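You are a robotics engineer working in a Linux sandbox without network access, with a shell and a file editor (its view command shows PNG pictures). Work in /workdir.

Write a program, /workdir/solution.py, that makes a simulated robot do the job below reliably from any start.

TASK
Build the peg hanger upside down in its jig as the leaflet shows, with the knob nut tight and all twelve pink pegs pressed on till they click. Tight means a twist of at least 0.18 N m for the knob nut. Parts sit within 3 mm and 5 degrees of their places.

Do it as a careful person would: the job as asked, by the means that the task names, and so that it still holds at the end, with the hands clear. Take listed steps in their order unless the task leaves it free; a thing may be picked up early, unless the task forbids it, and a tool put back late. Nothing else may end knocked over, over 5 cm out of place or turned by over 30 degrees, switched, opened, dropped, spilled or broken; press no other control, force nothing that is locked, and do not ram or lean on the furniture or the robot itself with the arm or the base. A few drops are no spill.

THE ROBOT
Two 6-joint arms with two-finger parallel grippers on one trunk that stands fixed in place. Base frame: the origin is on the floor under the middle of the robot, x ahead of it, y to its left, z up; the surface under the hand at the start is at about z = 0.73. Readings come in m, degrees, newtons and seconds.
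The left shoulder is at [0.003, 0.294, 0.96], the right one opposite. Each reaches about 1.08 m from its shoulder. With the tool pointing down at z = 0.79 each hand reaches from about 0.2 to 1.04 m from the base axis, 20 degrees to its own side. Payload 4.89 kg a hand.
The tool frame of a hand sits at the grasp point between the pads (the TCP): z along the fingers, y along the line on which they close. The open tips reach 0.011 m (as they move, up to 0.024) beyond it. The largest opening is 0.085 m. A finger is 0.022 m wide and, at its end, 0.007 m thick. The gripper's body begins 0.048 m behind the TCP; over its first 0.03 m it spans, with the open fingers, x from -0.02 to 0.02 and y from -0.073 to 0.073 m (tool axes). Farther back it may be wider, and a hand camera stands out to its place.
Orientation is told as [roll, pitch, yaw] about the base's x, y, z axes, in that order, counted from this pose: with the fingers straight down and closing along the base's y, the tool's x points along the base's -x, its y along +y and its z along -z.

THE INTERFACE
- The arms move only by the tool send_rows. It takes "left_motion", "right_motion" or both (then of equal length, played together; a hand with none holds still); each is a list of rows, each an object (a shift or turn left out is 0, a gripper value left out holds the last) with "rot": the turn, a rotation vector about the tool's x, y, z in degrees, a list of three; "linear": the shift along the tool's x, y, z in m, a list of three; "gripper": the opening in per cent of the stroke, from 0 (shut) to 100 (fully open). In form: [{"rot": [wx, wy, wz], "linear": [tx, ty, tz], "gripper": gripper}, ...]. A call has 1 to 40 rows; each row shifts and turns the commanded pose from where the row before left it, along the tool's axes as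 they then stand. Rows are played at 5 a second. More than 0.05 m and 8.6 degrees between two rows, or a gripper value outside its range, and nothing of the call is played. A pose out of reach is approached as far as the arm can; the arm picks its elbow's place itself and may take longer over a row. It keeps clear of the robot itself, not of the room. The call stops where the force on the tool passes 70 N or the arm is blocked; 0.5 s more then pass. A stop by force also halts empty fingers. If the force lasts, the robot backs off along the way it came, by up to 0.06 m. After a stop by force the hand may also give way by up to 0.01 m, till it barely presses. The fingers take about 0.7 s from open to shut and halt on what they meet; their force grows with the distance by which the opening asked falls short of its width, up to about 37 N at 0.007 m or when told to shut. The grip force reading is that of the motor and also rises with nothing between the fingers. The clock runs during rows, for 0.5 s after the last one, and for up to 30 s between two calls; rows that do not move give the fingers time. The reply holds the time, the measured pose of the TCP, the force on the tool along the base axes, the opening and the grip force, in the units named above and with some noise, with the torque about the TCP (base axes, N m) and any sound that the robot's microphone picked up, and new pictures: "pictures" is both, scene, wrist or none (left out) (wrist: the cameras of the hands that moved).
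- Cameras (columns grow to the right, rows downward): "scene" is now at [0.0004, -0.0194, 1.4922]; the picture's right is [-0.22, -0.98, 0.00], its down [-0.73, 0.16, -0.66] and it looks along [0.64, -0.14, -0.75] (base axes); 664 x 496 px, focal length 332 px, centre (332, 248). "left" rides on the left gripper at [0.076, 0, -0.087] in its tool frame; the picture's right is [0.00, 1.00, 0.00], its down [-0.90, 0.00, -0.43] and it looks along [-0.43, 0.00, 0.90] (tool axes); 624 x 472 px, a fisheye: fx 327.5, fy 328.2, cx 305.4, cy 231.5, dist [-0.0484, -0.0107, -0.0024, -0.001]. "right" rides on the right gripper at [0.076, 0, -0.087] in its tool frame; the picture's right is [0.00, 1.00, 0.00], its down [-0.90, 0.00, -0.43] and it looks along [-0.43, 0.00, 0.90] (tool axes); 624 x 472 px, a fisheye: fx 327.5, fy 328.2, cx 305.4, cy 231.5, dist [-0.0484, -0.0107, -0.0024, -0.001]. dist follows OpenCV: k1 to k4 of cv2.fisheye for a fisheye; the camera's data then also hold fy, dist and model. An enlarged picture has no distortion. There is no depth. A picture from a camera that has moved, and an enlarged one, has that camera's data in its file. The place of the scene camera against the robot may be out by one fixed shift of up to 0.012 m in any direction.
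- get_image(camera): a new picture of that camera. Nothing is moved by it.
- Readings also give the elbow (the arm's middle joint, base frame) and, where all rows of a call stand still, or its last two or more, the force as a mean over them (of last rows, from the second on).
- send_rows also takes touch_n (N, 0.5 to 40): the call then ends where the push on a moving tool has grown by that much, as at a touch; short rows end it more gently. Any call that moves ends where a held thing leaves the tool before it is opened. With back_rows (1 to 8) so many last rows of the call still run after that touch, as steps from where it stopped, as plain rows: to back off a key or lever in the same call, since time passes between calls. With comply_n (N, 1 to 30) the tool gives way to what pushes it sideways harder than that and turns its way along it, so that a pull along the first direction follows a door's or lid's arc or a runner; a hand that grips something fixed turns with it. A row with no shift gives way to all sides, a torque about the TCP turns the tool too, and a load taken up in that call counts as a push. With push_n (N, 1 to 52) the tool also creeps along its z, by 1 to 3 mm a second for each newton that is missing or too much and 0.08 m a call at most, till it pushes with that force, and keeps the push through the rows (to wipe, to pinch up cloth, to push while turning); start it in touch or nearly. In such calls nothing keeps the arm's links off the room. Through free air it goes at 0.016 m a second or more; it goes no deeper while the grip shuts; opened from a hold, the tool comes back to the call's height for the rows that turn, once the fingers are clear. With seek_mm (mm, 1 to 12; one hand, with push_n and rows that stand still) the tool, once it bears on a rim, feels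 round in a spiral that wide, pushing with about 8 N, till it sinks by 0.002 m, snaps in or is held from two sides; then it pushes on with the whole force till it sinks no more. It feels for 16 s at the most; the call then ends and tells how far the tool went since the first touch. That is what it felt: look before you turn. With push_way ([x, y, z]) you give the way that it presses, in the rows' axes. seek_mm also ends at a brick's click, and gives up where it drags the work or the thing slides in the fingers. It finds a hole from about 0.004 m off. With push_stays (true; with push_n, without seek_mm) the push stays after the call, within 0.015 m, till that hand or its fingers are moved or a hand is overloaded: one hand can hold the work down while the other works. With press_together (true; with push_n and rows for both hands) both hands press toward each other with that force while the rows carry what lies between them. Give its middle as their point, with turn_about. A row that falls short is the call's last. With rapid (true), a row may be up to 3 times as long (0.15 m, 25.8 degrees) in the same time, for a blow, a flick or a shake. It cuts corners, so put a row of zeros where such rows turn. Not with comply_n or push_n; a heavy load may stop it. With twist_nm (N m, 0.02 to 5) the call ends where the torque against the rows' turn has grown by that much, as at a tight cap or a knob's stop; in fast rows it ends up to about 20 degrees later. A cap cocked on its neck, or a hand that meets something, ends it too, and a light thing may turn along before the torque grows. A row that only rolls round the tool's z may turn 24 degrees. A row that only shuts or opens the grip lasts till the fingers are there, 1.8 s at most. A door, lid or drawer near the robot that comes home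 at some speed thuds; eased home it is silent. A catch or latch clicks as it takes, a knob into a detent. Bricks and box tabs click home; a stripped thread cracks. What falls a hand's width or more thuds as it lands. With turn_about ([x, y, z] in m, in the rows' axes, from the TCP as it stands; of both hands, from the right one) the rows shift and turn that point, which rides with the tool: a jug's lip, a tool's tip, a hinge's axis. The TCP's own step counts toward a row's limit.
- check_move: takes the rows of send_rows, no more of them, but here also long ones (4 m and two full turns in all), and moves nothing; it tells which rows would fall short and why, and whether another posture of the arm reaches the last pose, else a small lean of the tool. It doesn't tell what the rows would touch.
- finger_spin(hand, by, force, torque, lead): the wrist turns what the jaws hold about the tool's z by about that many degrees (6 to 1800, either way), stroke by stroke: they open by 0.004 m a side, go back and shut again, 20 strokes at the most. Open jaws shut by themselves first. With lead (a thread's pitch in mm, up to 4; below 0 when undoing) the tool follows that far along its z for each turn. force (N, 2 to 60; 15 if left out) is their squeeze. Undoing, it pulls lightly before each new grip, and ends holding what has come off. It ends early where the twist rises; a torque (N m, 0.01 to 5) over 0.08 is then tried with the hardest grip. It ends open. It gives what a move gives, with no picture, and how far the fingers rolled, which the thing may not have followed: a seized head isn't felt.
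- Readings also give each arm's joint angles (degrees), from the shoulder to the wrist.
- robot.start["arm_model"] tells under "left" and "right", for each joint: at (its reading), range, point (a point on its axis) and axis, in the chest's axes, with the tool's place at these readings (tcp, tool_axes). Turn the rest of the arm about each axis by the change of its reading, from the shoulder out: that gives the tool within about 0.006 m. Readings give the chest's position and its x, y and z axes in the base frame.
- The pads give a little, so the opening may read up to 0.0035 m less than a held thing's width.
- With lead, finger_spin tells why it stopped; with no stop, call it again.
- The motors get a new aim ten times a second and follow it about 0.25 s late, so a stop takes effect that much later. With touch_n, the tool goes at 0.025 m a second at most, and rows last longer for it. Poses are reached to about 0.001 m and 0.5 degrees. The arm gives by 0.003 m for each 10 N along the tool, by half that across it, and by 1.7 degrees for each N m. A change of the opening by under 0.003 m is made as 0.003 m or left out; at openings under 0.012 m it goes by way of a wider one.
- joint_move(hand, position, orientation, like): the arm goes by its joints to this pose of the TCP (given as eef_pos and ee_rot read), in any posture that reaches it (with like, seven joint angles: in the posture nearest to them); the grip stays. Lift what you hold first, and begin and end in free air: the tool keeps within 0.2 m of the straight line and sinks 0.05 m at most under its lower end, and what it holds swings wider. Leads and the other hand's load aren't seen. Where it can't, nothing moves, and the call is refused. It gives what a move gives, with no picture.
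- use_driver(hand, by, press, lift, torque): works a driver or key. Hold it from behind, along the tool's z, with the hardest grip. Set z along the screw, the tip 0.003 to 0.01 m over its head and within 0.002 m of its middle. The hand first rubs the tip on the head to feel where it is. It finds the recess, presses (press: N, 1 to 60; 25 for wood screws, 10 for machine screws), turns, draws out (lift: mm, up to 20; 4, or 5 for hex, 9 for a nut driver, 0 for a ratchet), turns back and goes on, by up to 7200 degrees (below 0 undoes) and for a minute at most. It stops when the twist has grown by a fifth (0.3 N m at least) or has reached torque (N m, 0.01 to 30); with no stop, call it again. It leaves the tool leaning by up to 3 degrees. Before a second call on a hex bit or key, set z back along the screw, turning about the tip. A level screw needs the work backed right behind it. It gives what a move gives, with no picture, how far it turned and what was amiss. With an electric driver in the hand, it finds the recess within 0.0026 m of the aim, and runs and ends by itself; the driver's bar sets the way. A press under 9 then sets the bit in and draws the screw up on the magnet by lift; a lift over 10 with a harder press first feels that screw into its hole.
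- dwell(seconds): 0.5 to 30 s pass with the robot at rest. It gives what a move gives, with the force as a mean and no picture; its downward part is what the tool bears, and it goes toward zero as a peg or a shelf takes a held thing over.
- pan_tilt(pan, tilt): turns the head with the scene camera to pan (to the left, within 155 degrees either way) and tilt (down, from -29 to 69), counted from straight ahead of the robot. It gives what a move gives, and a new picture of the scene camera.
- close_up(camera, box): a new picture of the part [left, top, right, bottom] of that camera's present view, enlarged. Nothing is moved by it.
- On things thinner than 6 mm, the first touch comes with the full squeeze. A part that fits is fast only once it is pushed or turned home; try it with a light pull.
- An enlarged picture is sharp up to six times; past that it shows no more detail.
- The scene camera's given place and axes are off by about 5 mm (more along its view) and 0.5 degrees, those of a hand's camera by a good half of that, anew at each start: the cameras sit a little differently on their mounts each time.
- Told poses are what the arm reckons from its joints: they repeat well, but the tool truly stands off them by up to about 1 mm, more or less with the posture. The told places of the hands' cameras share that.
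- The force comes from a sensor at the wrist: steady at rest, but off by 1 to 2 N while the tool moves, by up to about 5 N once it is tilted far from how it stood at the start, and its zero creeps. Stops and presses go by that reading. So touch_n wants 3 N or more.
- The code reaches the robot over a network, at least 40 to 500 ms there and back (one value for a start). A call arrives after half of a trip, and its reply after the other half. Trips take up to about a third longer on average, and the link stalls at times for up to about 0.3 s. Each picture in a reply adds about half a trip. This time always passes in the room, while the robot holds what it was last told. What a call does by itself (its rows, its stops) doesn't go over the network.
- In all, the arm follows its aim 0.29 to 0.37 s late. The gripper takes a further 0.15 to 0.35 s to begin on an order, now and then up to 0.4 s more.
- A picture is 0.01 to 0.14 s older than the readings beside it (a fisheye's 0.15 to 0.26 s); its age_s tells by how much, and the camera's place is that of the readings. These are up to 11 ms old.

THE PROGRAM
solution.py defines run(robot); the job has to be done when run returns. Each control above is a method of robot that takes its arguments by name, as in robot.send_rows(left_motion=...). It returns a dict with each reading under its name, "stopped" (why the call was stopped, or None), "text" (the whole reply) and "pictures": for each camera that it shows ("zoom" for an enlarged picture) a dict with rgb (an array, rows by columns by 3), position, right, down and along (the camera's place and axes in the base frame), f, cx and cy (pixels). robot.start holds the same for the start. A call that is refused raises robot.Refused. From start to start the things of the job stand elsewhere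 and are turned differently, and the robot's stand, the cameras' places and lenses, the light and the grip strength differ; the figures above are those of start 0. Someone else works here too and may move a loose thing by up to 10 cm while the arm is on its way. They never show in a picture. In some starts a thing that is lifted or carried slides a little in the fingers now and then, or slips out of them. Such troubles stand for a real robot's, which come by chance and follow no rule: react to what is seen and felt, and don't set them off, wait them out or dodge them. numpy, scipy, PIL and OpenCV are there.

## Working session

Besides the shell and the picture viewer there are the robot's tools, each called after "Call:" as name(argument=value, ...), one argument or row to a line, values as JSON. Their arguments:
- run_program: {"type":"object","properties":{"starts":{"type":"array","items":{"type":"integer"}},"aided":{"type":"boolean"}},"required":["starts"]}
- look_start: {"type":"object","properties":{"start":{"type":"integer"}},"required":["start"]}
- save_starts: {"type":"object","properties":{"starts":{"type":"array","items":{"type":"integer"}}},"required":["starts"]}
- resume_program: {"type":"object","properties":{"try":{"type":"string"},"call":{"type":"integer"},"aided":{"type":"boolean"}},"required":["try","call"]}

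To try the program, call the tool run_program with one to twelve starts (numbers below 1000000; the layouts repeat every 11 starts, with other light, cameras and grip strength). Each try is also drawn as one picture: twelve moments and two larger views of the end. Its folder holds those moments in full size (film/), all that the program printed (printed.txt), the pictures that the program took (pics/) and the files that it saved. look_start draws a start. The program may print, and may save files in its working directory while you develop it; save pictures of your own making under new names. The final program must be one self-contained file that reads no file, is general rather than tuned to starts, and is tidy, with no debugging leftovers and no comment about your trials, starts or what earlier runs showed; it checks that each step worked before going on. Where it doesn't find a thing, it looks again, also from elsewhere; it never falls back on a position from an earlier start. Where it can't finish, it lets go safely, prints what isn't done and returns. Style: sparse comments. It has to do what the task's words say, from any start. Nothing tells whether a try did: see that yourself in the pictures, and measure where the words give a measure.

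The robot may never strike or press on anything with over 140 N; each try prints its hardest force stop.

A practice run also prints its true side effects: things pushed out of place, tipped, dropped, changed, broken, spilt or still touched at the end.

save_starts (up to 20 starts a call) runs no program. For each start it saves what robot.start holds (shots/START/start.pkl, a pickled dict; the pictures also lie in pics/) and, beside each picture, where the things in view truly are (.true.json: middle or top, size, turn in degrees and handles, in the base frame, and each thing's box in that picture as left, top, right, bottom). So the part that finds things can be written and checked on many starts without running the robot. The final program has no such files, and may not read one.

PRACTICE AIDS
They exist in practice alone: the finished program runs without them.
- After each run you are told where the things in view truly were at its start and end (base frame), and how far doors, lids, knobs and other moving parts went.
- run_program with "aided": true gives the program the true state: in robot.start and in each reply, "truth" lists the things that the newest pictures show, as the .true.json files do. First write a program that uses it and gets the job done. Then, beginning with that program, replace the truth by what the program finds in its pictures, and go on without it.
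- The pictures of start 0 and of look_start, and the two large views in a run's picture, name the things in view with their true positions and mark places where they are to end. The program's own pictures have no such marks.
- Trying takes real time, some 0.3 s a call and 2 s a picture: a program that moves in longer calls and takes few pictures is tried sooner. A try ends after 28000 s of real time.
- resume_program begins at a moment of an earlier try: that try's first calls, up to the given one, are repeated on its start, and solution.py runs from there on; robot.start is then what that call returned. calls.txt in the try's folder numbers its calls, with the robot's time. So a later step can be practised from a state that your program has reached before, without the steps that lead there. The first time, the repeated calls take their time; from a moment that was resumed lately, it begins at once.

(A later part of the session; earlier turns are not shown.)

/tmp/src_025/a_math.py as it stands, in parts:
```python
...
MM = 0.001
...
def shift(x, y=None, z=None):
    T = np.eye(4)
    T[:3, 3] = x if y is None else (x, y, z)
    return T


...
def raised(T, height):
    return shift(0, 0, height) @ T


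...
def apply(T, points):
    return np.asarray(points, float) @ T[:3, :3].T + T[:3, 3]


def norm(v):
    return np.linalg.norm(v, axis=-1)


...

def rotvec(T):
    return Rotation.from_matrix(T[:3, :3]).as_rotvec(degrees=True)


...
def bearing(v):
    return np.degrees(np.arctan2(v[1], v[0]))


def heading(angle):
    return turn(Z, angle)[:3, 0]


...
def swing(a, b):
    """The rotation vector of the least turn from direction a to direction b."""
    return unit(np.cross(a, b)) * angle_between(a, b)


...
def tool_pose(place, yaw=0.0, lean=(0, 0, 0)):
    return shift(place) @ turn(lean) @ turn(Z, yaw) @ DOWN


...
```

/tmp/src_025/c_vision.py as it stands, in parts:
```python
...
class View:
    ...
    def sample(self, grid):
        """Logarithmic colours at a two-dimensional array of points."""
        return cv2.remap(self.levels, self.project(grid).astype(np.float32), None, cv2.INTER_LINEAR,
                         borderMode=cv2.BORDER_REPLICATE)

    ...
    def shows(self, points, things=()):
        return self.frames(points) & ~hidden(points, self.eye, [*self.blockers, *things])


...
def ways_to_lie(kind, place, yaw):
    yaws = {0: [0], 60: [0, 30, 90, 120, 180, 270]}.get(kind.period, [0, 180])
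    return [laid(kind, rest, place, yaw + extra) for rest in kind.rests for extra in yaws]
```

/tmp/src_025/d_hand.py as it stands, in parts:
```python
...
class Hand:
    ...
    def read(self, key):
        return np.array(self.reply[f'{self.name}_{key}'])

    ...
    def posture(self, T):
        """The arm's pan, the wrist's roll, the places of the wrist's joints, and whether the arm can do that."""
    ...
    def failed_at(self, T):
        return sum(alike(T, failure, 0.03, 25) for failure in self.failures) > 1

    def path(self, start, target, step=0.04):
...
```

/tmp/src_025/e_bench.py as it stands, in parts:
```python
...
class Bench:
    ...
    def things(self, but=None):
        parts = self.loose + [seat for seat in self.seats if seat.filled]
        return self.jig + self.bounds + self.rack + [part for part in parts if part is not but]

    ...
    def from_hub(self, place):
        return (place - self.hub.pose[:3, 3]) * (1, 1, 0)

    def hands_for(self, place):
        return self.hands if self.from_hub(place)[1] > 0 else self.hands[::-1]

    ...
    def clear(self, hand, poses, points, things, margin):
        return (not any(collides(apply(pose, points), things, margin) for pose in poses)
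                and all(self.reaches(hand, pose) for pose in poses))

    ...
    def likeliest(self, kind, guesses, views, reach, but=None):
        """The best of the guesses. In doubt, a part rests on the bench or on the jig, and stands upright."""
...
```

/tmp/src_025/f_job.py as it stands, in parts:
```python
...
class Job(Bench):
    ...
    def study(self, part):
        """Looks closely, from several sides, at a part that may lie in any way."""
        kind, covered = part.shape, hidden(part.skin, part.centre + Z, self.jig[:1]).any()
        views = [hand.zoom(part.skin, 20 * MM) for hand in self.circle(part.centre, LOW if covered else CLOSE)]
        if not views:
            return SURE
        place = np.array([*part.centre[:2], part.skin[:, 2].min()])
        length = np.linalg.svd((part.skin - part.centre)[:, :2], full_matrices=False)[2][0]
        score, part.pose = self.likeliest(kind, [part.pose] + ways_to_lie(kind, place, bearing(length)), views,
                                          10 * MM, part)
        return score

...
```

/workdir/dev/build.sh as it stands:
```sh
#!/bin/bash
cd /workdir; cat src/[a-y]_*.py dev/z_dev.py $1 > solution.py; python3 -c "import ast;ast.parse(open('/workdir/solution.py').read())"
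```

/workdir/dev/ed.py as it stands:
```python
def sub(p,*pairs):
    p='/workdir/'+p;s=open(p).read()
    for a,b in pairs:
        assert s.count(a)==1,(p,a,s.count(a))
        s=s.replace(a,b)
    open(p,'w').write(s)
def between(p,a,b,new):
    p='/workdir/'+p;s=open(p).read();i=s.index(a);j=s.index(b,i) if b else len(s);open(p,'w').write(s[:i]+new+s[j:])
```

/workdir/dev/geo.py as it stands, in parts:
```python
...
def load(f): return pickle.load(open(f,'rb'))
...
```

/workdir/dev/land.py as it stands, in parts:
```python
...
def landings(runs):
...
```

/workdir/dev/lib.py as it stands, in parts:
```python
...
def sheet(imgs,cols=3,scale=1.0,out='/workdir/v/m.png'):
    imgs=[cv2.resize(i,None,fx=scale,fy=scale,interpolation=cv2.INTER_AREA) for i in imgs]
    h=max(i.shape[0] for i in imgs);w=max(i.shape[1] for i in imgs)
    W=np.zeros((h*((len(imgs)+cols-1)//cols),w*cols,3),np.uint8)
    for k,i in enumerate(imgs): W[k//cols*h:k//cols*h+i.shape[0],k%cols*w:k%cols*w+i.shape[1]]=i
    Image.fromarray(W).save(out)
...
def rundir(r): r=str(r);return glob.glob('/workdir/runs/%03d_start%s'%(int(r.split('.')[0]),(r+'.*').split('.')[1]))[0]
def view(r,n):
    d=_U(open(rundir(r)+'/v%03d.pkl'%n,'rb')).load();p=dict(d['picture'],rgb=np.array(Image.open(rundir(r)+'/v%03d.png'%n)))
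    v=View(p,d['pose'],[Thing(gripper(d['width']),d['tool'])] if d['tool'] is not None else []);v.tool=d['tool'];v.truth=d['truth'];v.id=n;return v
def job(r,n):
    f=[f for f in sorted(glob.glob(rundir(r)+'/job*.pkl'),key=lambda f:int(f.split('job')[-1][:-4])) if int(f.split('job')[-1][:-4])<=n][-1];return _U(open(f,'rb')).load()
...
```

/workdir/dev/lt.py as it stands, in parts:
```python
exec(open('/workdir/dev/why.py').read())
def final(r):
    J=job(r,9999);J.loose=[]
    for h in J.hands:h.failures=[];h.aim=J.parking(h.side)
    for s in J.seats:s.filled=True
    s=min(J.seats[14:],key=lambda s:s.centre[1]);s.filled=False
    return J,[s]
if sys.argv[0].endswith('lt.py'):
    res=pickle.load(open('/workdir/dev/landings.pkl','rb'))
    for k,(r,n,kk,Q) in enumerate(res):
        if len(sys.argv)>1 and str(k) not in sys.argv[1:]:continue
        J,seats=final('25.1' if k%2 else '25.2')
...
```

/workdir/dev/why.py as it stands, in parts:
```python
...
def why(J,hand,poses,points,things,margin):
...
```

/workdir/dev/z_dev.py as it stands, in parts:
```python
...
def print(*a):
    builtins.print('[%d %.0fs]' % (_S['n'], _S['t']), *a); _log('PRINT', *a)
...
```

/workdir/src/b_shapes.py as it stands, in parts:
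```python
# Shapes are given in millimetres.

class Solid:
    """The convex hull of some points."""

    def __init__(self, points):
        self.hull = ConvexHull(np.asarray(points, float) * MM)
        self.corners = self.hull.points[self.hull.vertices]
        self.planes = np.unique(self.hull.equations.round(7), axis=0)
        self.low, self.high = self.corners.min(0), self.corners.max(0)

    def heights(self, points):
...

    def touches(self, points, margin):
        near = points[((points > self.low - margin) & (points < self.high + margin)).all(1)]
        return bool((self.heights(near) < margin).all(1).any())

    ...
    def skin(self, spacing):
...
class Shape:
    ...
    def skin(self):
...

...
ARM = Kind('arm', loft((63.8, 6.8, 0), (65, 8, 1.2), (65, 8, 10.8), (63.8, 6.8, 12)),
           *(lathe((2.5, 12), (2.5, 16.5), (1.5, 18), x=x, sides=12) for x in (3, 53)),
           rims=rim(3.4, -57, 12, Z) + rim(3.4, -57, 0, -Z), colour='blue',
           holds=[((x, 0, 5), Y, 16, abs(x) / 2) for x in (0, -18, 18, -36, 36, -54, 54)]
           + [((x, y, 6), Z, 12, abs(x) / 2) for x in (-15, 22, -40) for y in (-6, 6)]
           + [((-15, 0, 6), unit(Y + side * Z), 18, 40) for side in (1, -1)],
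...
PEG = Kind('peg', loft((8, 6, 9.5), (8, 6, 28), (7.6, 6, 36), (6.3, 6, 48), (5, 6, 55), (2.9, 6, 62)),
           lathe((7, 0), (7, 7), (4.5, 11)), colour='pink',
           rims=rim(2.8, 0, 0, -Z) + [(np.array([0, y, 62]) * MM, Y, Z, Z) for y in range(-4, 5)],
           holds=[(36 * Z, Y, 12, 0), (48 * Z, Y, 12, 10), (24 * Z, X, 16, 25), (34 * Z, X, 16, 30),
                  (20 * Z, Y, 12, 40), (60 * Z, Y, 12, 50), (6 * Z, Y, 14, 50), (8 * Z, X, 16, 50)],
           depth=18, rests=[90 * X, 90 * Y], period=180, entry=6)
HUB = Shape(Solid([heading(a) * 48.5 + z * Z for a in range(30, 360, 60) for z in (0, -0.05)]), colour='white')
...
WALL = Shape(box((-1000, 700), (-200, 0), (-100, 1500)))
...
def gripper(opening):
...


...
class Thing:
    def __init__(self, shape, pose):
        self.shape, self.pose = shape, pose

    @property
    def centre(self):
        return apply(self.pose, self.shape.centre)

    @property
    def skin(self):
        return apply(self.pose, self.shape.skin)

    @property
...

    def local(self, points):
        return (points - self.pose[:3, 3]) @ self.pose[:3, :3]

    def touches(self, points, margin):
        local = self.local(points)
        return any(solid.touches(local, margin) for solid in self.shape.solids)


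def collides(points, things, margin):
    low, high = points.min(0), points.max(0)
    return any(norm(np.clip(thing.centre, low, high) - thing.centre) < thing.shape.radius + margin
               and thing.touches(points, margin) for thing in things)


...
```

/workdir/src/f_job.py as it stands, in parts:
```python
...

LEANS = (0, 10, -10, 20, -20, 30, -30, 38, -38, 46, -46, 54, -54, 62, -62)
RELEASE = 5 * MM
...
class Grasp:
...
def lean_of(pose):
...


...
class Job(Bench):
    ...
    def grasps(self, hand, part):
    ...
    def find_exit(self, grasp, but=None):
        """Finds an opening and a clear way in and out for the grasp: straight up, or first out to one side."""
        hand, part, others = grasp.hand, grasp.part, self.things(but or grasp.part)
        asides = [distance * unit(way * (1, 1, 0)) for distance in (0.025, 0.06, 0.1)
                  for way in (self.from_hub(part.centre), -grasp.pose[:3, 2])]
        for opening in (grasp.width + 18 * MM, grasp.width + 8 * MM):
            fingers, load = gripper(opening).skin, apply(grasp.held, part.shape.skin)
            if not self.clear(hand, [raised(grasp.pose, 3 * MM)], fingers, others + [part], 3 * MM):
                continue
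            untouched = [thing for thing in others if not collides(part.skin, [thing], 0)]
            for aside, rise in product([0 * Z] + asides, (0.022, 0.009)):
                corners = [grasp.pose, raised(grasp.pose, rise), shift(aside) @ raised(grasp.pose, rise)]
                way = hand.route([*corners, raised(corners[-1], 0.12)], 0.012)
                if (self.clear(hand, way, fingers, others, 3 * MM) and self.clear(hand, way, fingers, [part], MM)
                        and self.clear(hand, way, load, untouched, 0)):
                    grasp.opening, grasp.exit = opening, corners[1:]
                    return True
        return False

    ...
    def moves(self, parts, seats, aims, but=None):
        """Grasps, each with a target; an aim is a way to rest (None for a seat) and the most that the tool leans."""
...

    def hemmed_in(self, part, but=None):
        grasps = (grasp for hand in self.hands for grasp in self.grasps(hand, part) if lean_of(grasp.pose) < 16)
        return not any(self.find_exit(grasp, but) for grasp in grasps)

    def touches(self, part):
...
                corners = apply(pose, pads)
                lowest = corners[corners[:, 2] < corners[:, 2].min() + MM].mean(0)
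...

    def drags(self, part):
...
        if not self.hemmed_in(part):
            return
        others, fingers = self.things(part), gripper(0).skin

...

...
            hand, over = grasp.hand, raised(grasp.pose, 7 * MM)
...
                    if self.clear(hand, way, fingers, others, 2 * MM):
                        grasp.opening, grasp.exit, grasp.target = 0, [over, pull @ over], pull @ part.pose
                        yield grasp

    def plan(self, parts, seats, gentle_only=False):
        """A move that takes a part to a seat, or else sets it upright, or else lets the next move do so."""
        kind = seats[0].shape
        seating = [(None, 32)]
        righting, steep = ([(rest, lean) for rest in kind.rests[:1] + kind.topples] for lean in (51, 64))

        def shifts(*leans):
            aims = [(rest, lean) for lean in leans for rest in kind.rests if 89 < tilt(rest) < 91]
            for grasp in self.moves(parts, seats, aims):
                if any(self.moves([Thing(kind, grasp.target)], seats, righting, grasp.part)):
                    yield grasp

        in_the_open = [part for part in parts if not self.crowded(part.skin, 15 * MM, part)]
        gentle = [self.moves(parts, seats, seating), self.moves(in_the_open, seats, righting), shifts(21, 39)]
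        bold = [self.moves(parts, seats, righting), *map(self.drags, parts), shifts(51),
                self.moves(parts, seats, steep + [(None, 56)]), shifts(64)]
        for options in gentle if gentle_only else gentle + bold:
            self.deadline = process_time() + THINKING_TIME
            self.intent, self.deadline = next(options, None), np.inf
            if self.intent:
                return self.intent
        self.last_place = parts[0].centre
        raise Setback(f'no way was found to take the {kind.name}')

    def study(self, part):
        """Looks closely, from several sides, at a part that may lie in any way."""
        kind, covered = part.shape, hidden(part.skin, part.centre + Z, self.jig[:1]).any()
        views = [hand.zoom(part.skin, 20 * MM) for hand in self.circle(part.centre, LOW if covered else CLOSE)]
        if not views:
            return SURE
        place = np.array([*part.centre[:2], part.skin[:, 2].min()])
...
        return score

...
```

```bash
cd /workdir; cat > /tmp/e.py <<'E'
exec(open('/workdir/dev/ed.py').read())
between('src/f_job.py','    def touches(self, part):','    def plan(self','''    def touches(self, part):
        """Poses that set shut finger tips on top of the part, the most upright and the squarest first."""
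        pads, tops = np.vstack([solid.corners for solid in gripper(0).solids[:2]]), []
        for share in (0, 0.4, -0.4, 0.75, -0.75):
            point = part.centre + share * part.shape.radius * part.length
            under = part.skin[norm((part.skin - point)[:, :2]) < 0.011, 2]
            tops.append(np.array([*point[:2], under.max() - 6 * MM * (part.shape is ARM and np.ptp(under) > 0.0165)]))
        for lean, askew, top, hand in product((0, 15, 28, 38, 46, 54, 62), (0, 20, -20, 40, -40), tops,
                                              self.hands_for(part.centre)):
            for way, yaw in product(range(0, 360, 15), (askew, askew + 180)[:1 + bool(lean)]):
                pose = tool_pose(0 * Z, way + yaw, lean * heading(way + 90))
                corners = apply(pose, pads)
                lowest = corners[corners[:, 2] < corners[:, 2].min() + MM].mean(0)
                yield Grasp(hand, part, shift(top - lowest) @ pose, 0, lean)

    def drags(self, part):
        """Ways to draw a hemmed-in part to where it can be gripped. It may brush past things."""
        if not self.hemmed_in(part):
            return
        others, fingers = self.things(part), gripper(0).skin

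        def frees(pull):
            swept = np.vstack([part.skin + share * pull[:3, 3] + 3 * MM * Z for share in np.linspace(0.1, 1.1, 16)])
            short = Thing(part.shape, shift(0.8 * pull[:3, 3]) @ part.pose)
            return (swept[:, 0].min() >= min(self.front, part.skin[:, 0].min())
                    and not collides(swept, others, -4 * MM) and not self.hemmed_in(short, part))

        ways = map(heading, bearing(self.frame[:, 0]) + np.arange(0, 360, 15))
        pulls = [pull for way in ways
                 for pull in islice(filter(frees, (shift(distance * way) for distance in np.arange(0.05, 0.27, 0.03))), 1)]
        pulls.sort(key=lambda pull: norm(pull[:3, 3]))
        for grasp in self.touches(part) if pulls else ():
            hand, over = grasp.hand, raised(grasp.pose, 7 * MM)
            if self.clear(hand, [over, grasp.pose], fingers, others, 2 * MM) and not hand.failed_at(grasp.pose):
                for pull in pulls:
                    way = hand.path(pull @ over, over, 0.012)
                    way += [raised(pose, -7 * MM) for pose in way] + [raised(pull @ over, z) for z in (0, 0.02, 0.05, 0.1)]
                    if self.clear(hand, way, fingers, others, 2 * MM):
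                        grasp.opening, grasp.exit, grasp.target = 0, [over, pull @ over], pull @ part.pose
                        yield grasp

''')
sub('src/b_shapes.py',('''    def local(self, points):
''','''    @property
    def length(self):
        """The level direction in which the thing is longest."""
        return np.append(np.linalg.svd((self.skin - self.centre)[:, :2], full_matrices=False)[2][0], 0)

    def local(self, points):
'''))
sub('src/f_job.py',('''        length = np.linalg.svd((part.skin - part.centre)[:, :2], full_matrices=False)[2][0]
        score, part.pose = self.likeliest(kind, [part.pose] + ways_to_lie(kind, place, bearing(length)), views,
                                          10 * MM, part)
''','''        guesses = [part.pose, *ways_to_lie(kind, place, bearing(part.length))]
        score, part.pose = self.likeliest(kind, guesses, views, 10 * MM, part)
'''))
E
python3 /tmp/e.py; time python3 dev/lt.py 0 6 7 9 21 22 26 27
```

```text
0 020.9 189 [  50. -151.    7.] dir -6 r28/28drag r46/45t0 r20/20seat 10s
6 025.1 252 [ -16. -152.    9.] dir 110 r28/28drag r20/19t90 r46/44t0 l0/0seat 9s
7 025.1 570 [   7. -310.   17.] dir 9 r15/15drag r10/11t90 l46/44t0 l0/0seat 9s
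9 025.2 316 [  83. -121.    8.] dir -105 r28/28drag r1/4t90 r46/44t0 l0/0seat 4s
21 025.6 371 [  33. -152.    8.] dir -111 r28/28drag r46/44t0 r10/10seat 10s
22 025.6 413 [ 100. -165.    9.] dir 7 r28/28drag r1/1t90 l46/44t0 l0/0seat 17s
26 025.7 395 [  -2. -146.    8.] dir -28 NO WAY 15s
27 025.7 442 [  28. -134.    8.] dir -57 NO WAY 7s
real	1m21.979s
user	1m21.427s
sys	0m0.091s
```

```bash
cd /workdir; cat > /tmp/a.py <<'E'
exec(open('/workdir/dev/lt.py').read())
res=pickle.load(open('/workdir/dev/landings.pkl','rb'))
for k in (26,27):
    J,seats=final('25.1' if k%2 else '25.2');p=Thing(PEG,J.frame@res[k][3]);J.loose=[p];others=J.things(p)
    c=Counter();ok=[]
    for g in J.touches(p):
        w=why(J,g.hand,[raised(g.pose,7*MM),g.pose],gripper(0).skin,others,2*MM)
        if w not in('DISC','TOP'):c[g.hand.name[0],round(lean_of(g.pose)),w]+=1
        if w=='ok':ok.append(g)
    print(k,dict(c))
    c=Counter()
    for g in ok:
        for a in (165,180,195,210):
            for d in np.arange(0.012,0.2,0.012):
                P=shift(d*heading(a))@g.pose;w=why(J,g.hand,[raised(P,7*MM),P],gripper(0).skin,others,2*MM)
                if w!='ok':break
            c[a,w]=max(c[a,w],round(d*1000))
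    print(c)
J,seats=final('25.1');p=Thing(PEG,J.frame@res[7][3]);J.loose=[p];c=Counter()
for g in J.grasps(J.right,p):
    c[round(lean_of(g.pose),-1),why(J,g.hand,[raised(g.pose,3*MM)],gripper(g.width+8*MM).skin,J.things(),3*MM)]+=1
print(c)
E
python3 /tmp/a.py
```

```text
26 {('r', 38, 'limb-WALL'): 12, ('l', 38, 'unable'): 12, ('r', 46, 'limb-WALL'): 44, ('l', 46, 'unable'): 50, ('r', 46, 'ok'): 6, ('r', 54, 'limb-WALL'): 72, ('r', 54, 'STUD'): 4, ('l', 54, 'unable'): 76, ('l', 54, 'STUD'): 4, ('r', 54, 'rack'): 28, ('l', 54, 'rack'): 28, ('r', 54, 'limb-EASEL'): 3, ('r', 54, 'unable'): 1, ('r', 62, 'unable'): 12, ('r', 62, 'limb-WALL'): 74, ('l', 62, 'unable'): 87, ('r', 62, 'EASEL'): 9, ('l', 62, 'EASEL'): 9, ('r', 62, 'limb-EASEL'): 1, ('r', 62, 'rack'): 25, ('l', 62, 'rack'): 25}
Counter({(195, 'unable'): 108, (180, 'unable'): 96, (210, 'limb-WALL'): 24, (165, 'DISC'): 12})
27 {('r', 38, 'limb-WALL'): 10, ('l', 38, 'unable'): 10, ('r', 46, 'limb-WALL'): 34, ('l', 46, 'unable'): 34, ('r', 54, 'limb-WALL'): 61, ('r', 54, 'STUD'): 6, ('l', 54, 'unable'): 70, ('l', 54, 'STUD'): 6, ('r', 54, 'limb-EASEL'): 6, ('r', 54, 'unable'): 3, ('r', 62, 'limb-WALL'): 49, ('l', 62, 'unable'): 57, ('r', 62, 'unable'): 7, ('r', 62, 'limb-EASEL'): 1, ('r', 62, 'EASEL'): 4, ('l', 62, 'EASEL'): 4, ('r', 62, 'rack'): 21, ('l', 62, 'rack'): 21}
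Counter()
Counter({(np.float64(50.0), 'limb-WALL'): 14, (np.float64(10.0), 'limb-WALL'): 8, (np.float64(20.0), 'limb-WALL'): 8, (np.float64(30.0), 'limb-WALL'): 8, (np.float64(40.0), 'limb-WALL'): 8, (np.float64(50.0), 'STUD'): 5, (np.float64(0.0), 'limb-WALL'): 4, (np.float64(60.0), 'TOP'): 4, (np.float64(10.0), 'STUD'): 4, (np.float64(20.0), 'STUD'): 4, (np.float64(30.0), 'STUD'): 4, (np.float64(40.0), 'STUD'): 4, (np.float64(50.0), 'rack'): 3, (np.float64(60.0), 'limb-WALL'): 3, (np.float64(0.0), 'STUD'): 2, (np.float64(60.0), 'STUD'): 1})
```

```bash
cd /workdir; cat > /tmp/a.py <<'E'
exec(open('/workdir/dev/lt.py').read())
res=pickle.load(open('/workdir/dev/landings.pkl','rb'))
k=26
J,seats=final('25.1' if k%2 else '25.2');p=Thing(PEG,J.frame@res[k][3]);J.loose=[p];others=J.things(p);seen=set()
for g in J.touches(p):
    w=why(J,g.hand,[raised(g.pose,7*MM),g.pose],gripper(0).skin,others,2*MM)
    way=round(bearing(-g.pose[:,2]))%360
    if w in('ok','unable','limb-WALL') and way<250:
        pan,roll,j,able=g.hand.posture(g.pose);key=(g.hand.name,round(lean_of(g.pose)),way,g.pose[2,0]>0)
        if key in seen:continue
        seen.add(key)
        print(key,w,'roll %.0f reach %.3f endx %.2f z.a %.2f endy %.0f'%(roll,norm(j[2]-g.hand.base),j[2][0],g.pose[:3,2]@heading(pan+90),J.from_hub(j[2])[1]*1000))
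print(pickle.load(open('/workdir/shots/1/start.pkl','rb'))['arm_model']['right'])
E
python3 /tmp/a.py
```

```text
('right', 46, 240, np.True_) ok roll 96 reach 0.268 endx 0.30 z.a 0.72 endy -395
('right', 46, 240, np.False_) ok roll -84 reach 0.268 endx 0.30 z.a 0.72 endy -395
('left', 46, 240, np.True_) unable roll 52 reach 0.859 endx 0.51 z.a 0.63 endy -170
('left', 46, 240, np.False_) unable roll -128 reach 0.859 endx 0.51 z.a 0.63 endy -170
('right', 54, 240, np.True_) limb-WALL roll 91 reach 0.249 endx 0.27 z.a 0.81 endy -400
('left', 54, 240, np.True_) unable roll 46 reach 0.873 endx 0.50 z.a 0.70 endy -194
('right', 54, 240, np.False_) limb-WALL roll -109 reach 0.253 endx 0.28 z.a 0.81 endy -402
('left', 54, 240, np.False_) unable roll -154 reach 0.875 endx 0.50 z.a 0.70 endy -195
('right', 54, 225, np.True_) limb-WALL roll 97 reach 0.233 endx 0.25 z.a 0.77 endy -382
('right', 54, 225, np.False_) limb-WALL roll -83 reach 0.233 endx 0.25 z.a 0.77 endy -382
('left', 54, 225, np.True_) unable roll 45 reach 0.826 endx 0.47 z.a 0.78 endy -159
('left', 54, 225, np.False_) unable roll -135 reach 0.826 endx 0.47 z.a 0.78 endy -159
('right', 62, 240, np.True_) unable roll 84 reach 0.235 endx 0.25 z.a 0.88 endy -402
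('left', 62, 240, np.True_) unable roll 38 reach 0.886 endx 0.49 z.a 0.76 endy -216
('right', 62, 225, np.True_) limb-WALL roll 117 reach 0.234 endx 0.23 z.a 0.86 endy -385
('left', 62, 225, np.True_) unable roll 57 reach 0.838 endx 0.45 z.a 0.85 endy -178
('right', 62, 210, np.True_) limb-WALL roll 124 reach 0.227 endx 0.21 z.a 0.74 endy -357
('left', 62, 210, np.True_) unable roll 64 reach 0.767 endx 0.41 z.a 0.88 endy -120
{'at': [-15.65, -22.47, 0.0, 108.93, 86.38, 89.98, -15.69], 'range': [[-170.0, 170.0], [-95.0, 112.0], [0.0, 0.0], [2.0, 164.0], [-66.0, 273.0], [-170.0, 170.0], [-175.0, 175.0]], 'point': [[0.06, -0.42, 0.0], [0.0972, -0.2871, 0.0], [0.0972, -0.2871, 0.0], [-0.0945, -0.3694, 0.3927], [0.2822, -0.475, 0.417], [0.3165, -0.3527, 0.417], [0.4127, -0.3796, 0.3168]], 'axis': [[0.0, 0.0, 1.0], [0.2698, 0.9629, 0.0], [0.0, 0.0, 0.0], [0.2698, 0.9629, 0.0], [-0.2698, -0.9629, 0.0], [-0.9629, 0.2698, 0.0013], [-0.0012, 0.0008, -1.0]], 'slides': [False, False, False, False, False, False, False], 'tcp': [0.4125, -0.3795, 0.1748], 'tool_axes': [[-1.0, -0.0006, 0.0012], [-0.0006, 1.0, 0.0008], [-0.0012, 0.0008, -1.0]]}
```

```bash
cd /workdir; cat > /tmp/b.py <<'E'
exec(open('/workdir/dev/lib.py').read())
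ims=[]
for r in ('25.1','25.2','25.4','25.6'):
    J=job(r,9999)
    ids=sorted(int(os.path.basename(f)[1:-4]) for f in glob.glob(rundir(r)+'/v*.png'))
    vs=[v for v in (view(r,n) for n in ids[:150]) if v.dist is not None and v.tool is not None and J.from_hub(v.eye)[1]<-0.15][:12]
    out=[]
    ys=np.arange(0.42,0.62,0.005)
    for y in ys:
        xs,zs=np.meshgrid(np.arange(-0.25,0.35,0.004),np.arange(0.02,0.25,0.004))
        P=apply(J.frame,np.stack([xs,-y+0*xs,zs],-1));S=[];M=[]
        for v in vs:
            s=v.sample(P).mean(-1);s=ndimage.gaussian_filter(s,1)-ndimage.gaussian_filter(s,5);S.append(s/np.sqrt(ndimage.gaussian_filter(s*s,8)+1e-6));M.append(ndimage.minimum_filter(v.shows(P.reshape(-1,3)).reshape(s.shape),15))
        num=den=0
        for i in range(len(vs)):
            for j in range(i):
                if norm(vs[i].eye-vs[j].eye)>0.08: m=M[i]&M[j];num+=(S[i]*S[j])[m].sum();den+=m.sum()
        out.append(num/max(den,1))
    print(r,len(vs),'end',J.end,'wall',ys[np.argmax(out)],np.round(out[::2],2));ims+=[vs[0].rgb,vs[1].rgb]
sheet(ims,4,0.6)
E
python3 /tmp/b.py
```

```text
25.1 12 end 0.4600000000000001 wall 0.45 [ 0.05  0.16  0.28  1.39  0.5  -0.03  0.    0.    0.    0.    0.    0.    0.    0.    0.    0.    0.    0.    0.    0.  ]
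25.2 12 end 0.4680000000000001 wall 0.455 [-0.04 -0.04 -0.17  0.61  0.63  0.15  0.1   0.    0.02  0.    0.    0.    0.    0.    0.    0.    0.    0.    0.    0.  ]
25.4 12 end 0.4600000000000001 wall 0.46 [-0.05  0.08  0.56  1.48  3.75  0.    0.    0.    0.    0.    0.    0.    0.    0.    0.    0.    0.    0.    0.    0.  ]
25.6 12 end 0.4660000000000001 wall 0.455 [0.03 0.21 0.54 2.55 0.   0.   0.   0.   0.   0.   0.   0.   0.   0.   0.   0.   0.   0.   0.   0.  ]
```

View /workdir/v/m.png

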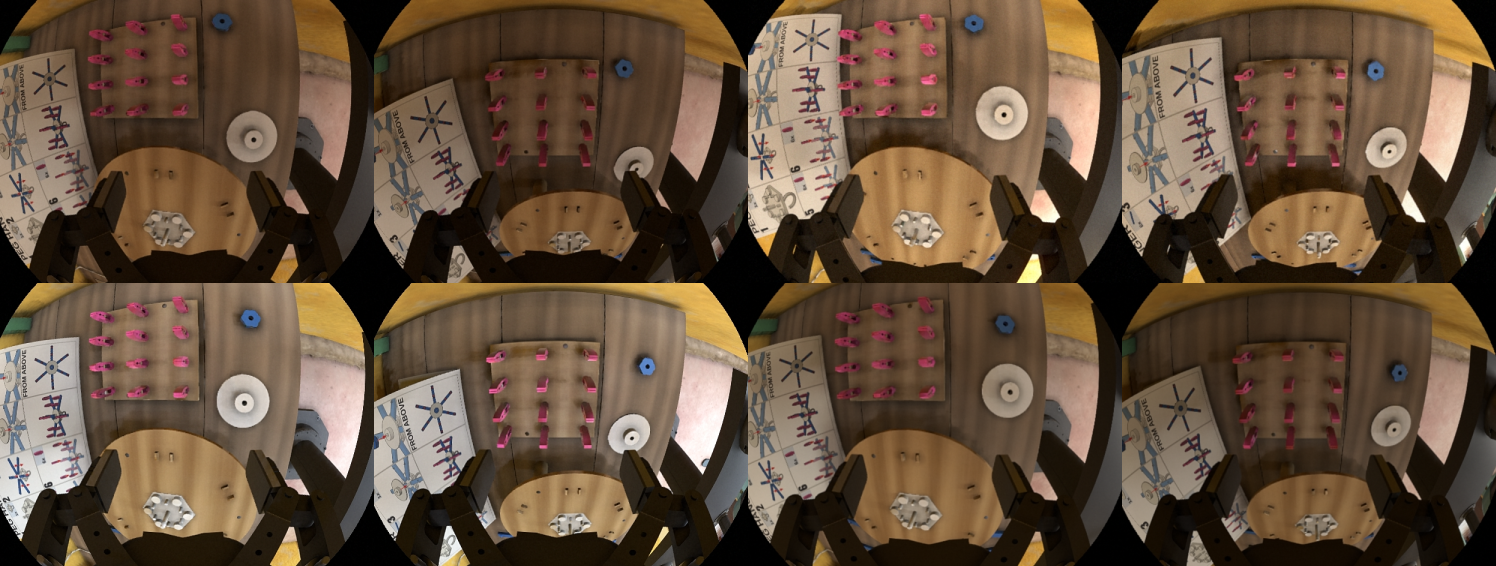

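```bash
cd /workdir; cat > /tmp/e.py <<'E'
exec(open('/workdir/dev/ed.py').read())
sub('src/b_shapes.py',('''(6 * Z, Y, 14, 50), (8 * Z, X, 16, 50)],''','''(6 * Z, Y, 14, 50), (8 * Z, X, 16, 50)]
           + [(31 * Z + 7 * side, Z, 62, 50 + 20 * norm(side)) for side in (0 * X, X, -X, Y, -Y)],'''))
sub('src/f_job.py',('30, -30, 38, -38','30, -30, 34, -34, 38, -38'),
('''        for opening in (grasp.width + 18 * MM, grasp.width + 8 * MM):
''','''        exits = [(rise * Z, rise * Z + aside) for aside, rise in product([0 * Z] + asides, (0.022, 0.009))]
        exits += [(-0.02 * grasp.pose[:3, 2], -distance * grasp.pose[:3, 2]) for distance in (0.05, 0.09)]
        for opening in (grasp.width + 18 * MM, grasp.width + 8 * MM):
'''),
('''            for aside, rise in product([0 * Z] + asides, (0.022, 0.009)):
                corners = [grasp.pose, raised(grasp.pose, rise), shift(aside) @ raised(grasp.pose, rise)]
''','''            for steps in exits:
                corners = [grasp.pose, *(shift(step) @ grasp.pose for step in steps)]
'''),
('''straight up, or first out to one side."""''','''up, to one side, or backward."""'''),
('''    def hemmed_in(self, part, but=None):
        grasps = (grasp for hand in self.hands for grasp in self.grasps(hand, part) if lean_of(grasp.pose) < 16)
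        return not any(self.find_exit(grasp, but) for grasp in grasps)
''','''    def hemmed_in(self, part, most_lean, but=None):
        return not any(lean_of(grasp.pose) < most_lean and self.find_exit(grasp, but)
                       for hand in self.hands for grasp in self.grasps(hand, part))
'''),
('def drags(self, part):','def drags(self, part, most_lean):'),
('if not self.hemmed_in(part):','if not self.hemmed_in(part, most_lean):'),
('self.hemmed_in(short, part)','self.hemmed_in(short, most_lean, part)'),
('''*map(self.drags, parts), shifts(51),
                self.moves(parts, seats, steep + [(None, 56)]), shifts(64)]''','''*(self.drags(part, lean) for lean in (16, 39) for part in parts),
                shifts(51), self.moves(parts, seats, steep + [(None, 56)]), shifts(64)]'''))
E
python3 /tmp/e.py; time python3 dev/lt.py 0 6 7 9 21 22 26 27
```

```text
0 020.9 189 [  50. -151.    7.] dir -6 r28/28drag r20/15t90 l46/44t0 l0/0seat 7s
6 025.1 252 [ -16. -152.    9.] dir 110 r28/28drag r20/19t90 r46/44t0 l0/0seat 29s
7 025.1 570 [   7. -310.   17.] dir 9 r10/12t90 r46/44t0 r10/10seat 1s
9 025.2 316 [  83. -121.    8.] dir -105 r28/28drag r1/4t90 r46/44t0 l0/0seat 7s
21 025.6 371 [  33. -152.    8.] dir -111 r15/15drag r10/10t90 r46/44t0 r10/10seat 14s
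22 025.6 413 [ 100. -165.    9.] dir 7 r1/1t90 l46/44t0 l0/0seat 1s
26 025.7 395 [  -2. -146.    8.] dir -28 r46/46drag r0/6t90 l46/44t0 l0/0seat 27s
27 025.7 442 [  28. -134.    8.] dir -57 NO WAY 72s
real	2m39.022s
user	2m37.700s
sys	0m0.075s
```

```bash
cd /workdir; cat > /tmp/e.py <<'E'
exec(open('/workdir/dev/ed.py').read())
sub('src/b_shapes.py',('''(6 * Z, Y, 14, 50), (8 * Z, X, 16, 50)]
''','''(6 * Z, Y, 14, 50), (8 * Z, X, 16, 50), (60 * Z, X, 13, 50)]
'''))
sub('src/f_job.py',('(0, 0.4, -0.4, 0.75, -0.75)','(0, 0.45, -0.45, 0.82, -0.82)'),('(0, 15, 28, 38, 46, 54, 62)','(0, 15, 27, 33, 39, 46, 54, 62)'),
('raised(grasp.pose, 7 * MM)','raised(grasp.pose, 5 * MM)'),('raised(pose, -7 * MM) for pose in way','raised(pose, -5 * MM) for pose in way'))
E
python3 /tmp/e.py; python3 -m cProfile -s cumtime dev/lt.py 26 27 | grep -v "^$" | cut -c1-130 | head -45
```

```text
26 025.7 395 [  -2. -146.    8.] dir -28 r46/46drag r0/6t90 l46/44t0 l0/0seat 36s
27 025.7 442 [  28. -134.    8.] dir -57 NO WAY 95s
         98523700 function calls (97948837 primitive calls) in 131.951 seconds
   Ordered by: cumulative time
   ncalls  tottime  percall  cumtime  percall filename:lineno(function)
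    544/1    0.009    0.000  131.953  131.953 {built-in method builtins.exec}
        1    0.001    0.001  131.953  131.953 lt.py:1(<module>)
        2    0.001    0.001  131.153   65.576 <string>:2(solve)
        5    0.000    0.000  131.151   26.230 f_job.py:169(plan)
      101    0.002    0.000  131.133    1.298 {built-in method builtins.next}
618319/61570    0.647    0.000  119.575    0.002 {built-in method builtins.any}
        4    0.091    0.023  115.992   28.998 f_job.py:143(drags)
      172    0.000    0.000   92.327    0.537 f_job.py:124(hemmed_in)
    91188    0.210    0.000   92.303    0.001 f_job.py:125(<genexpr>)
   110505    0.143    0.000   90.464    0.001 e_bench.py:70(clear)
      543    0.057    0.000   90.343    0.166 f_job.py:149(frees)
    30464    1.954    0.000   81.628    0.003 f_job.py:46(find_exit)
   156064    0.273    0.000   79.453    0.001 b_shapes.py:199(collides)
   246227    0.196    0.000   69.000    0.000 e_bench.py:71(<genexpr>)
  2072793    4.809    0.000   63.759    0.000 b_shapes.py:201(<genexpr>)
  5182180   31.260    0.000   31.260    0.000 {method 'reduce' of 'numpy.ufunc' objects}
   346066    0.429    0.000   29.901    0.000 b_shapes.py:194(touches)
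   808341    0.302    0.000   26.117    0.000 b_shapes.py:196(<genexpr>)
   462275   11.011    0.000   25.815    0.000 b_shapes.py:15(touches)
   100244    1.196    0.000   21.601    0.000 f_job.py:27(grasps)
     2732    0.008    0.000   21.263    0.008 {built-in method builtins.all}
    16978    0.027    0.000   21.260    0.001 e_bench.py:72(<genexpr>)
    14284    0.576    0.000   21.232    0.001 e_bench.py:63(reaches)
  3207824    2.476    0.000   19.778    0.000 a_math.py:54(norm)
  3207824   10.003    0.000   16.931    0.000 _linalg.py:2623(norm)
       22    0.043    0.002   15.135    0.688 f_job.py:100(moves)
   161458    3.873    0.000   15.082    0.000 d_hand.py:38(posture)
  4480617   13.588    0.000   14.407    0.000 a_math.py:50(apply)
  4037537    1.444    0.000   12.233    0.000 b_shapes.py:178(centre)
   924550    0.436    0.000   11.795    0.000 {method 'all' of 'numpy.ndarray' objects}
   924550    0.278    0.000   11.359    0.000 _methods.py:66(_all)
        6    0.002    0.000    9.338    1.556 f_job.py:175(shifts)
   185891    2.666    0.000    8.606    0.000 numeric.py:1556(cross)
   350158    0.199    0.000    8.006    0.000 {method 'min' of 'numpy.ndarray' objects}
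   350352    0.117    0.000    7.808    0.000 _methods.py:45(_amin)
   156449    0.085    0.000    7.513    0.000 {method 'max' of 'numpy.ndarray' objects}
   878708    2.265    0.000    7.439    0.000 a_math.py:58(unit)
   156643    0.052    0.000    7.429    0.000 _methods.py:41(_amax)
    28568    0.623    0.000    7.291    0.000 d_hand.py:51(limbs)
  2159642    2.028    0.000    7.036    0.000 fromnumeric.py:2241(clip)
```

```bash
cd /workdir; cat > /tmp/e.py <<'E'
exec(open('/workdir/dev/ed.py').read())
sub('src/a_math.py',('return np.asarray(points, float) @ T[:3, :3].T + T[:3, 3]','return np.asfortranarray(np.asarray(points, float) @ T[:3, :3].T) + T[:3, 3]'))
sub('src/b_shapes.py',('''        self.shape, self.pose = shape, pose

    @property
    def centre(self):
        return apply(self.pose, self.shape.centre)
''','''        self.shape, self.pose = shape, pose

    @property
    def pose(self):
        return self._pose

    @pose.setter
    def pose(self, pose):
        self._pose, self.centre = pose, apply(pose, self.shape.centre)
        self.extent = extent_of(apply(pose, self.shape.corners))
'''),
('''        return (points - self.pose[:3, 3]) @ self.pose[:3, :3]
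''','''        return np.asfortranarray((points - self.pose[:3, 3]) @ self.pose[:3, :3])
'''),
('''        local = self.local(points)
        return any(solid.touches(local, margin) for solid in self.shape.solids)
''','''        local = self.local(points)
        extent = extent_of(local, margin)
        return any(overlap(solid.extent, extent) and solid.touches(local, margin) for solid in self.shape.solids)
'''),
('''    low, high = points.min(0), points.max(0)
    return any(norm(np.clip(thing.centre, low, high) - thing.centre) < thing.shape.radius + margin
               and thing.touches(points, margin) for thing in things)
''','''    extent = extent_of(points, margin)
    return any(overlap(thing.extent, extent) and thing.touches(points, margin) for thing in things)
'''),
('''        self.low, self.high = self.corners.min(0), self.corners.max(0)
''','''        self.extent = extent_of(self.corners)
        self.low, self.high = np.transpose(self.extent)
'''),
('''        return bool((self.heights(near) < margin).all(1).any())''','''        return len(near) > 0 and (self.heights(near) < margin).all(1).any()'''),
('''# Shapes are given in millimetres.

''','''# Shapes are given in millimetres.

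def extent_of(points, margin=0.0):
    return list(zip((points.min(0) - margin).tolist(), (points.max(0) + margin).tolist()))


def overlap(first, second):
    return all(a < d and c < b for (a, b), (c, d) in zip(first, second))


'''))
for f in ('dev/lib.py','dev/z_dev.py'):
    open('/workdir/'+f,'a').write('''def _setstate(s, d):
    s.__dict__.update({k: v for k, v in d.items() if k != 'pose'})
    if 'pose' in d: s.pose = d['pose']
Thing.__setstate__ = _setstate
''')
E
python3 /tmp/e.py; python3 -m cProfile -s tottime dev/lt.py 26 | grep -v "^$" | cut -c1-130 | head -24; python3 dev/lt.py 26 27
```

```text
         2258786 function calls (2237013 primitive calls) in 2.512 seconds
   Ordered by: internal time
   ncalls  tottime  percall  cumtime  percall filename:lineno(function)
    92/90    0.212    0.002    0.221    0.002 {built-in method _imp.create_dynamic}
     1018    0.171    0.000    0.171    0.000 {method 'read' of '_io.BufferedReader' objects}
    53647    0.150    0.000    0.247    0.000 _linalg.py:2623(norm)
     5136    0.104    0.000    0.418    0.000 d_hand.py:38(posture)
    73538    0.092    0.000    0.092    0.000 {method 'reduce' of 'numpy.ufunc' objects}
    36221    0.081    0.000    0.274    0.000 a_math.py:58(unit)
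     5439    0.068    0.000    0.220    0.000 numeric.py:1556(cross)
      514    0.067    0.000    0.067    0.000 {built-in method marshal.loads}
    33418    0.056    0.000    0.088    0.000 numeric.py:1420(normalize_axis_tuple)
       72    0.055    0.001    0.055    0.001 {method 'argsort' of 'numpy.ndarray' objects}
    13218    0.050    0.000    0.305    0.000 a_math.py:82(angle_between)
     8508    0.047    0.000    0.056    0.000 a_math.py:50(apply)
     3759    0.044    0.000    0.827    0.000 f_job.py:27(grasps)
     7112    0.043    0.000    0.043    0.000 {Rodrigues}
      724    0.040    0.000    0.381    0.001 f_job.py:46(find_exit)
    16709    0.039    0.000    0.143    0.000 numeric.py:1482(moveaxis)
    53647    0.036    0.000    0.288    0.000 a_math.py:54(norm)
    19152    0.030    0.000    0.041    0.000 _twodim_base_impl.py:176(eye)
    13290    0.025    0.000    0.025    0.000 _methods.py:98(_clip)
     1450    0.025    0.000    0.050    0.000 b_shapes.py:24(touches)
       55    0.025    0.000    0.025    0.000 {built-in method builtins.compile}Traceback (most recent call last):
  File "/workdir/dev/lt.py", line 13, in <module>
    print(k,r,n,(apply(Q,PEG.centre)*1000).round(),'dir %.0f'%bearing(Q[:,2]),solve(J,Thing(PEG,J.frame@Q),seats),flush=True)
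                                                                              ~~~~~^^^^^^^^^^^^^^^^^^^^^^^^^^^^^^
  File "<string>", line 5, in solve
  File "/workdir/src/f_job.py", line 187, in plan
    self.intent, self.deadline = next(options, None), np.inf
                                 ~~~~^^^^^^^^^^^^^^^
  File "/workdir/src/f_job.py", line 157, in drags
    for pull in islice(filter(frees, (shift(distance * way) for distance in np.arange(0.05, 0.27, 0.03))), 1)]
                ~~~~~~^^^^^^^^^^^^^^^^^^^^^^^^^^^^^^^^^^^^^^^^^^^^^^^^^^^^^^^^^^^^^^^^^^^^^^^^^^^^^^^^^^^^^^^
  File "/workdir/src/f_job.py", line 153, in frees
    and not collides(swept, others, -4 * MM) and not self.hemmed_in(short, most_lean, part))
                                                     ~~~~~~~~~~~~~~^^^^^^^^^^^^^^^^^^^^^^^^
  File "/workdir/src/f_job.py", line 125, in hemmed_in
    return not any(lean_of(grasp.pose) < most_lean and self.find_exit(grasp, but)
               ~~~^^^^^^^^^^^^^^^^^^^^^^^^^^^^^^^^^^^^^^^^^^^^^^^^^^^^^^^^^^^^^^^
                   for hand in self.hands for grasp in self.grasps(hand, part))
                   ^^^^^^^^^^^^^^^^^^^^^^^^^^^^^^^^^^^^^^^^^^^^^^^^^^^^^^^^^^^^
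  File "/workdir/src/f_job.py", line 125, in <genexpr>
    return not any(lean_of(grasp.pose) < most_lean and self.find_exit(grasp, but)
                                                       ~~~~~~~~~~~~~~^^^^^^^^^^^^
  File "/workdir/src/f_job.py", line 55, in find_exit
    if not self.clear(hand, [raised(grasp.pose, 3 * MM)], fingers, others + [part], 3 * MM):
           ~~~~~~~~~~^^^^^^^^^^^^^^^^^^^^^^^^^^^^^^^^^^^^^^^^^^^^^^^^^^^^^^^^^^^^^^^^^^^^^^
  File "/workdir/src/e_bench.py", line 71, in clear
    return (not any(collides(apply(pose, points), things, margin) for pose in poses)
                ~~~^^^^^^^^^^^^^^^^^^^^^^^^^^^^^^^^^^^^^^^^^^^^^^^^^^^^^^^^^^^^^^^^^
  File "/workdir/src/e_bench.py", line 71, in <genexpr>
    return (not any(collides(apply(pose, points), things, margin) for pose in poses)
                    ~~~~~~~~^^^^^^^^^^^^^^^^^^^^^^^^^^^^^^^^^^^^^
  File "/workdir/src/b_shapes.py", line 216, in collides
    return any(overlap(thing.extent, extent) and thing.touches(points, margin) for thing in things)
  File "/workdir/src/b_shapes.py", line 216, in <genexpr>
    return any(overlap(thing.extent, extent) and thing.touches(points, margin) for thing in things)
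                                                 ~~~~~~~~~~~~~^^^^^^^^^^^^^^^^
  File "/workdir/src/b_shapes.py", line 211, in touches
    return any(overlap(solid.extent, extent) and solid.touches(local, margin) for solid in self.shape.solids)
  File "/workdir/src/b_shapes.py", line 211, in <genexpr>
    return any(overlap(solid.extent, extent) and solid.touches(local, margin) for solid in self.shape.solids)
                       ^^^^^^^^^^^^
AttributeError: 'Solid' object has no attribute 'extent'
```

```bash
cd /workdir; for f in dev/lib.py dev/z_dev.py; do echo "Solid.__setstate__ = lambda s, d: s.__dict__.update(d, extent=extent_of(d['corners']))" >> $f; done
cat > /tmp/e.py <<'E'
exec(open('/workdir/dev/ed.py').read())
sub('src/a_math.py',('''def rotvec(T):''','''def cross(a, b):
    return a[..., [1, 2, 0]] * b[..., [2, 0, 1]] - a[..., [2, 0, 1]] * b[..., [1, 2, 0]]


def rotvec(T):'''))
E
python3 /tmp/e.py; sed -i 's/np\.cross(/cross(/g' src/*.py; python3 -m cProfile -s cumtime dev/lt.py 26 | grep -v "^$" | cut -c1-130 | head -30; python3 dev/lt.py 26 27
```

```text
26 025.7 395 [  -2. -146.    8.] dir -28 r46/46drag r0/6t90 l46/44t0 l0/0seat 18s
         16791311 function calls (16513857 primitive calls) in 18.208 seconds
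   Ordered by: cumulative time
   ncalls  tottime  percall  cumtime  percall filename:lineno(function)
    544/1    0.007    0.000   18.209   18.209 {built-in method builtins.exec}
        1    0.000    0.000   18.209   18.209 lt.py:1(<module>)
        1    0.001    0.001   17.614   17.614 <string>:2(solve)
        4    0.000    0.000   17.611    4.403 f_job.py:169(plan)
    92/91    0.002    0.000   17.596    0.193 {built-in method builtins.next}
        2    0.018    0.009   15.513    7.757 f_job.py:143(drags)
108219/16608    0.113    0.000   14.833    0.001 {built-in method builtins.any}
       65    0.000    0.000   13.355    0.205 f_job.py:124(hemmed_in)
    37527    0.062    0.000   13.346    0.000 f_job.py:125(<genexpr>)
      181    0.016    0.000   13.291    0.073 f_job.py:149(frees)
    42914    0.477    0.000    6.928    0.000 f_job.py:27(grasps)
     8036    0.472    0.000    6.794    0.001 f_job.py:46(find_exit)
    27612    0.032    0.000    6.095    0.000 e_bench.py:70(clear)
    60976    0.045    0.000    3.685    0.000 e_bench.py:71(<genexpr>)
    38989    0.048    0.000    3.627    0.000 b_shapes.py:214(collides)
    61458    1.285    0.000    3.184    0.000 d_hand.py:38(posture)
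   534974    0.199    0.000    3.130    0.000 b_shapes.py:216(<genexpr>)
   479268    0.350    0.000    2.950    0.000 a_math.py:54(norm)
544468/376739    0.187    0.000    2.619    0.000 {built-in method builtins.all}
   322853    0.780    0.000    2.614    0.000 a_math.py:58(unit)
   479268    1.468    0.000    2.549    0.000 _linalg.py:2623(norm)
    99722    0.401    0.000    2.478    0.000 a_math.py:86(angle_between)
     4510    0.004    0.000    2.365    0.001 e_bench.py:72(<genexpr>)
     4046    0.140    0.000    2.361    0.001 e_bench.py:63(reaches)
    88990    0.055    0.000    2.262    0.000 a_math.py:95(tilt)
    85994    0.038    0.000    2.223    0.000 f_job.py:16(lean_of)
26 025.7 395 [  -2. -146.    8.] dir -28 r46/46drag r0/6t90 l46/44t0 l0/0seat 12s
27 025.7 442 [  28. -134.    8.] dir -57 NO WAY 26s
```

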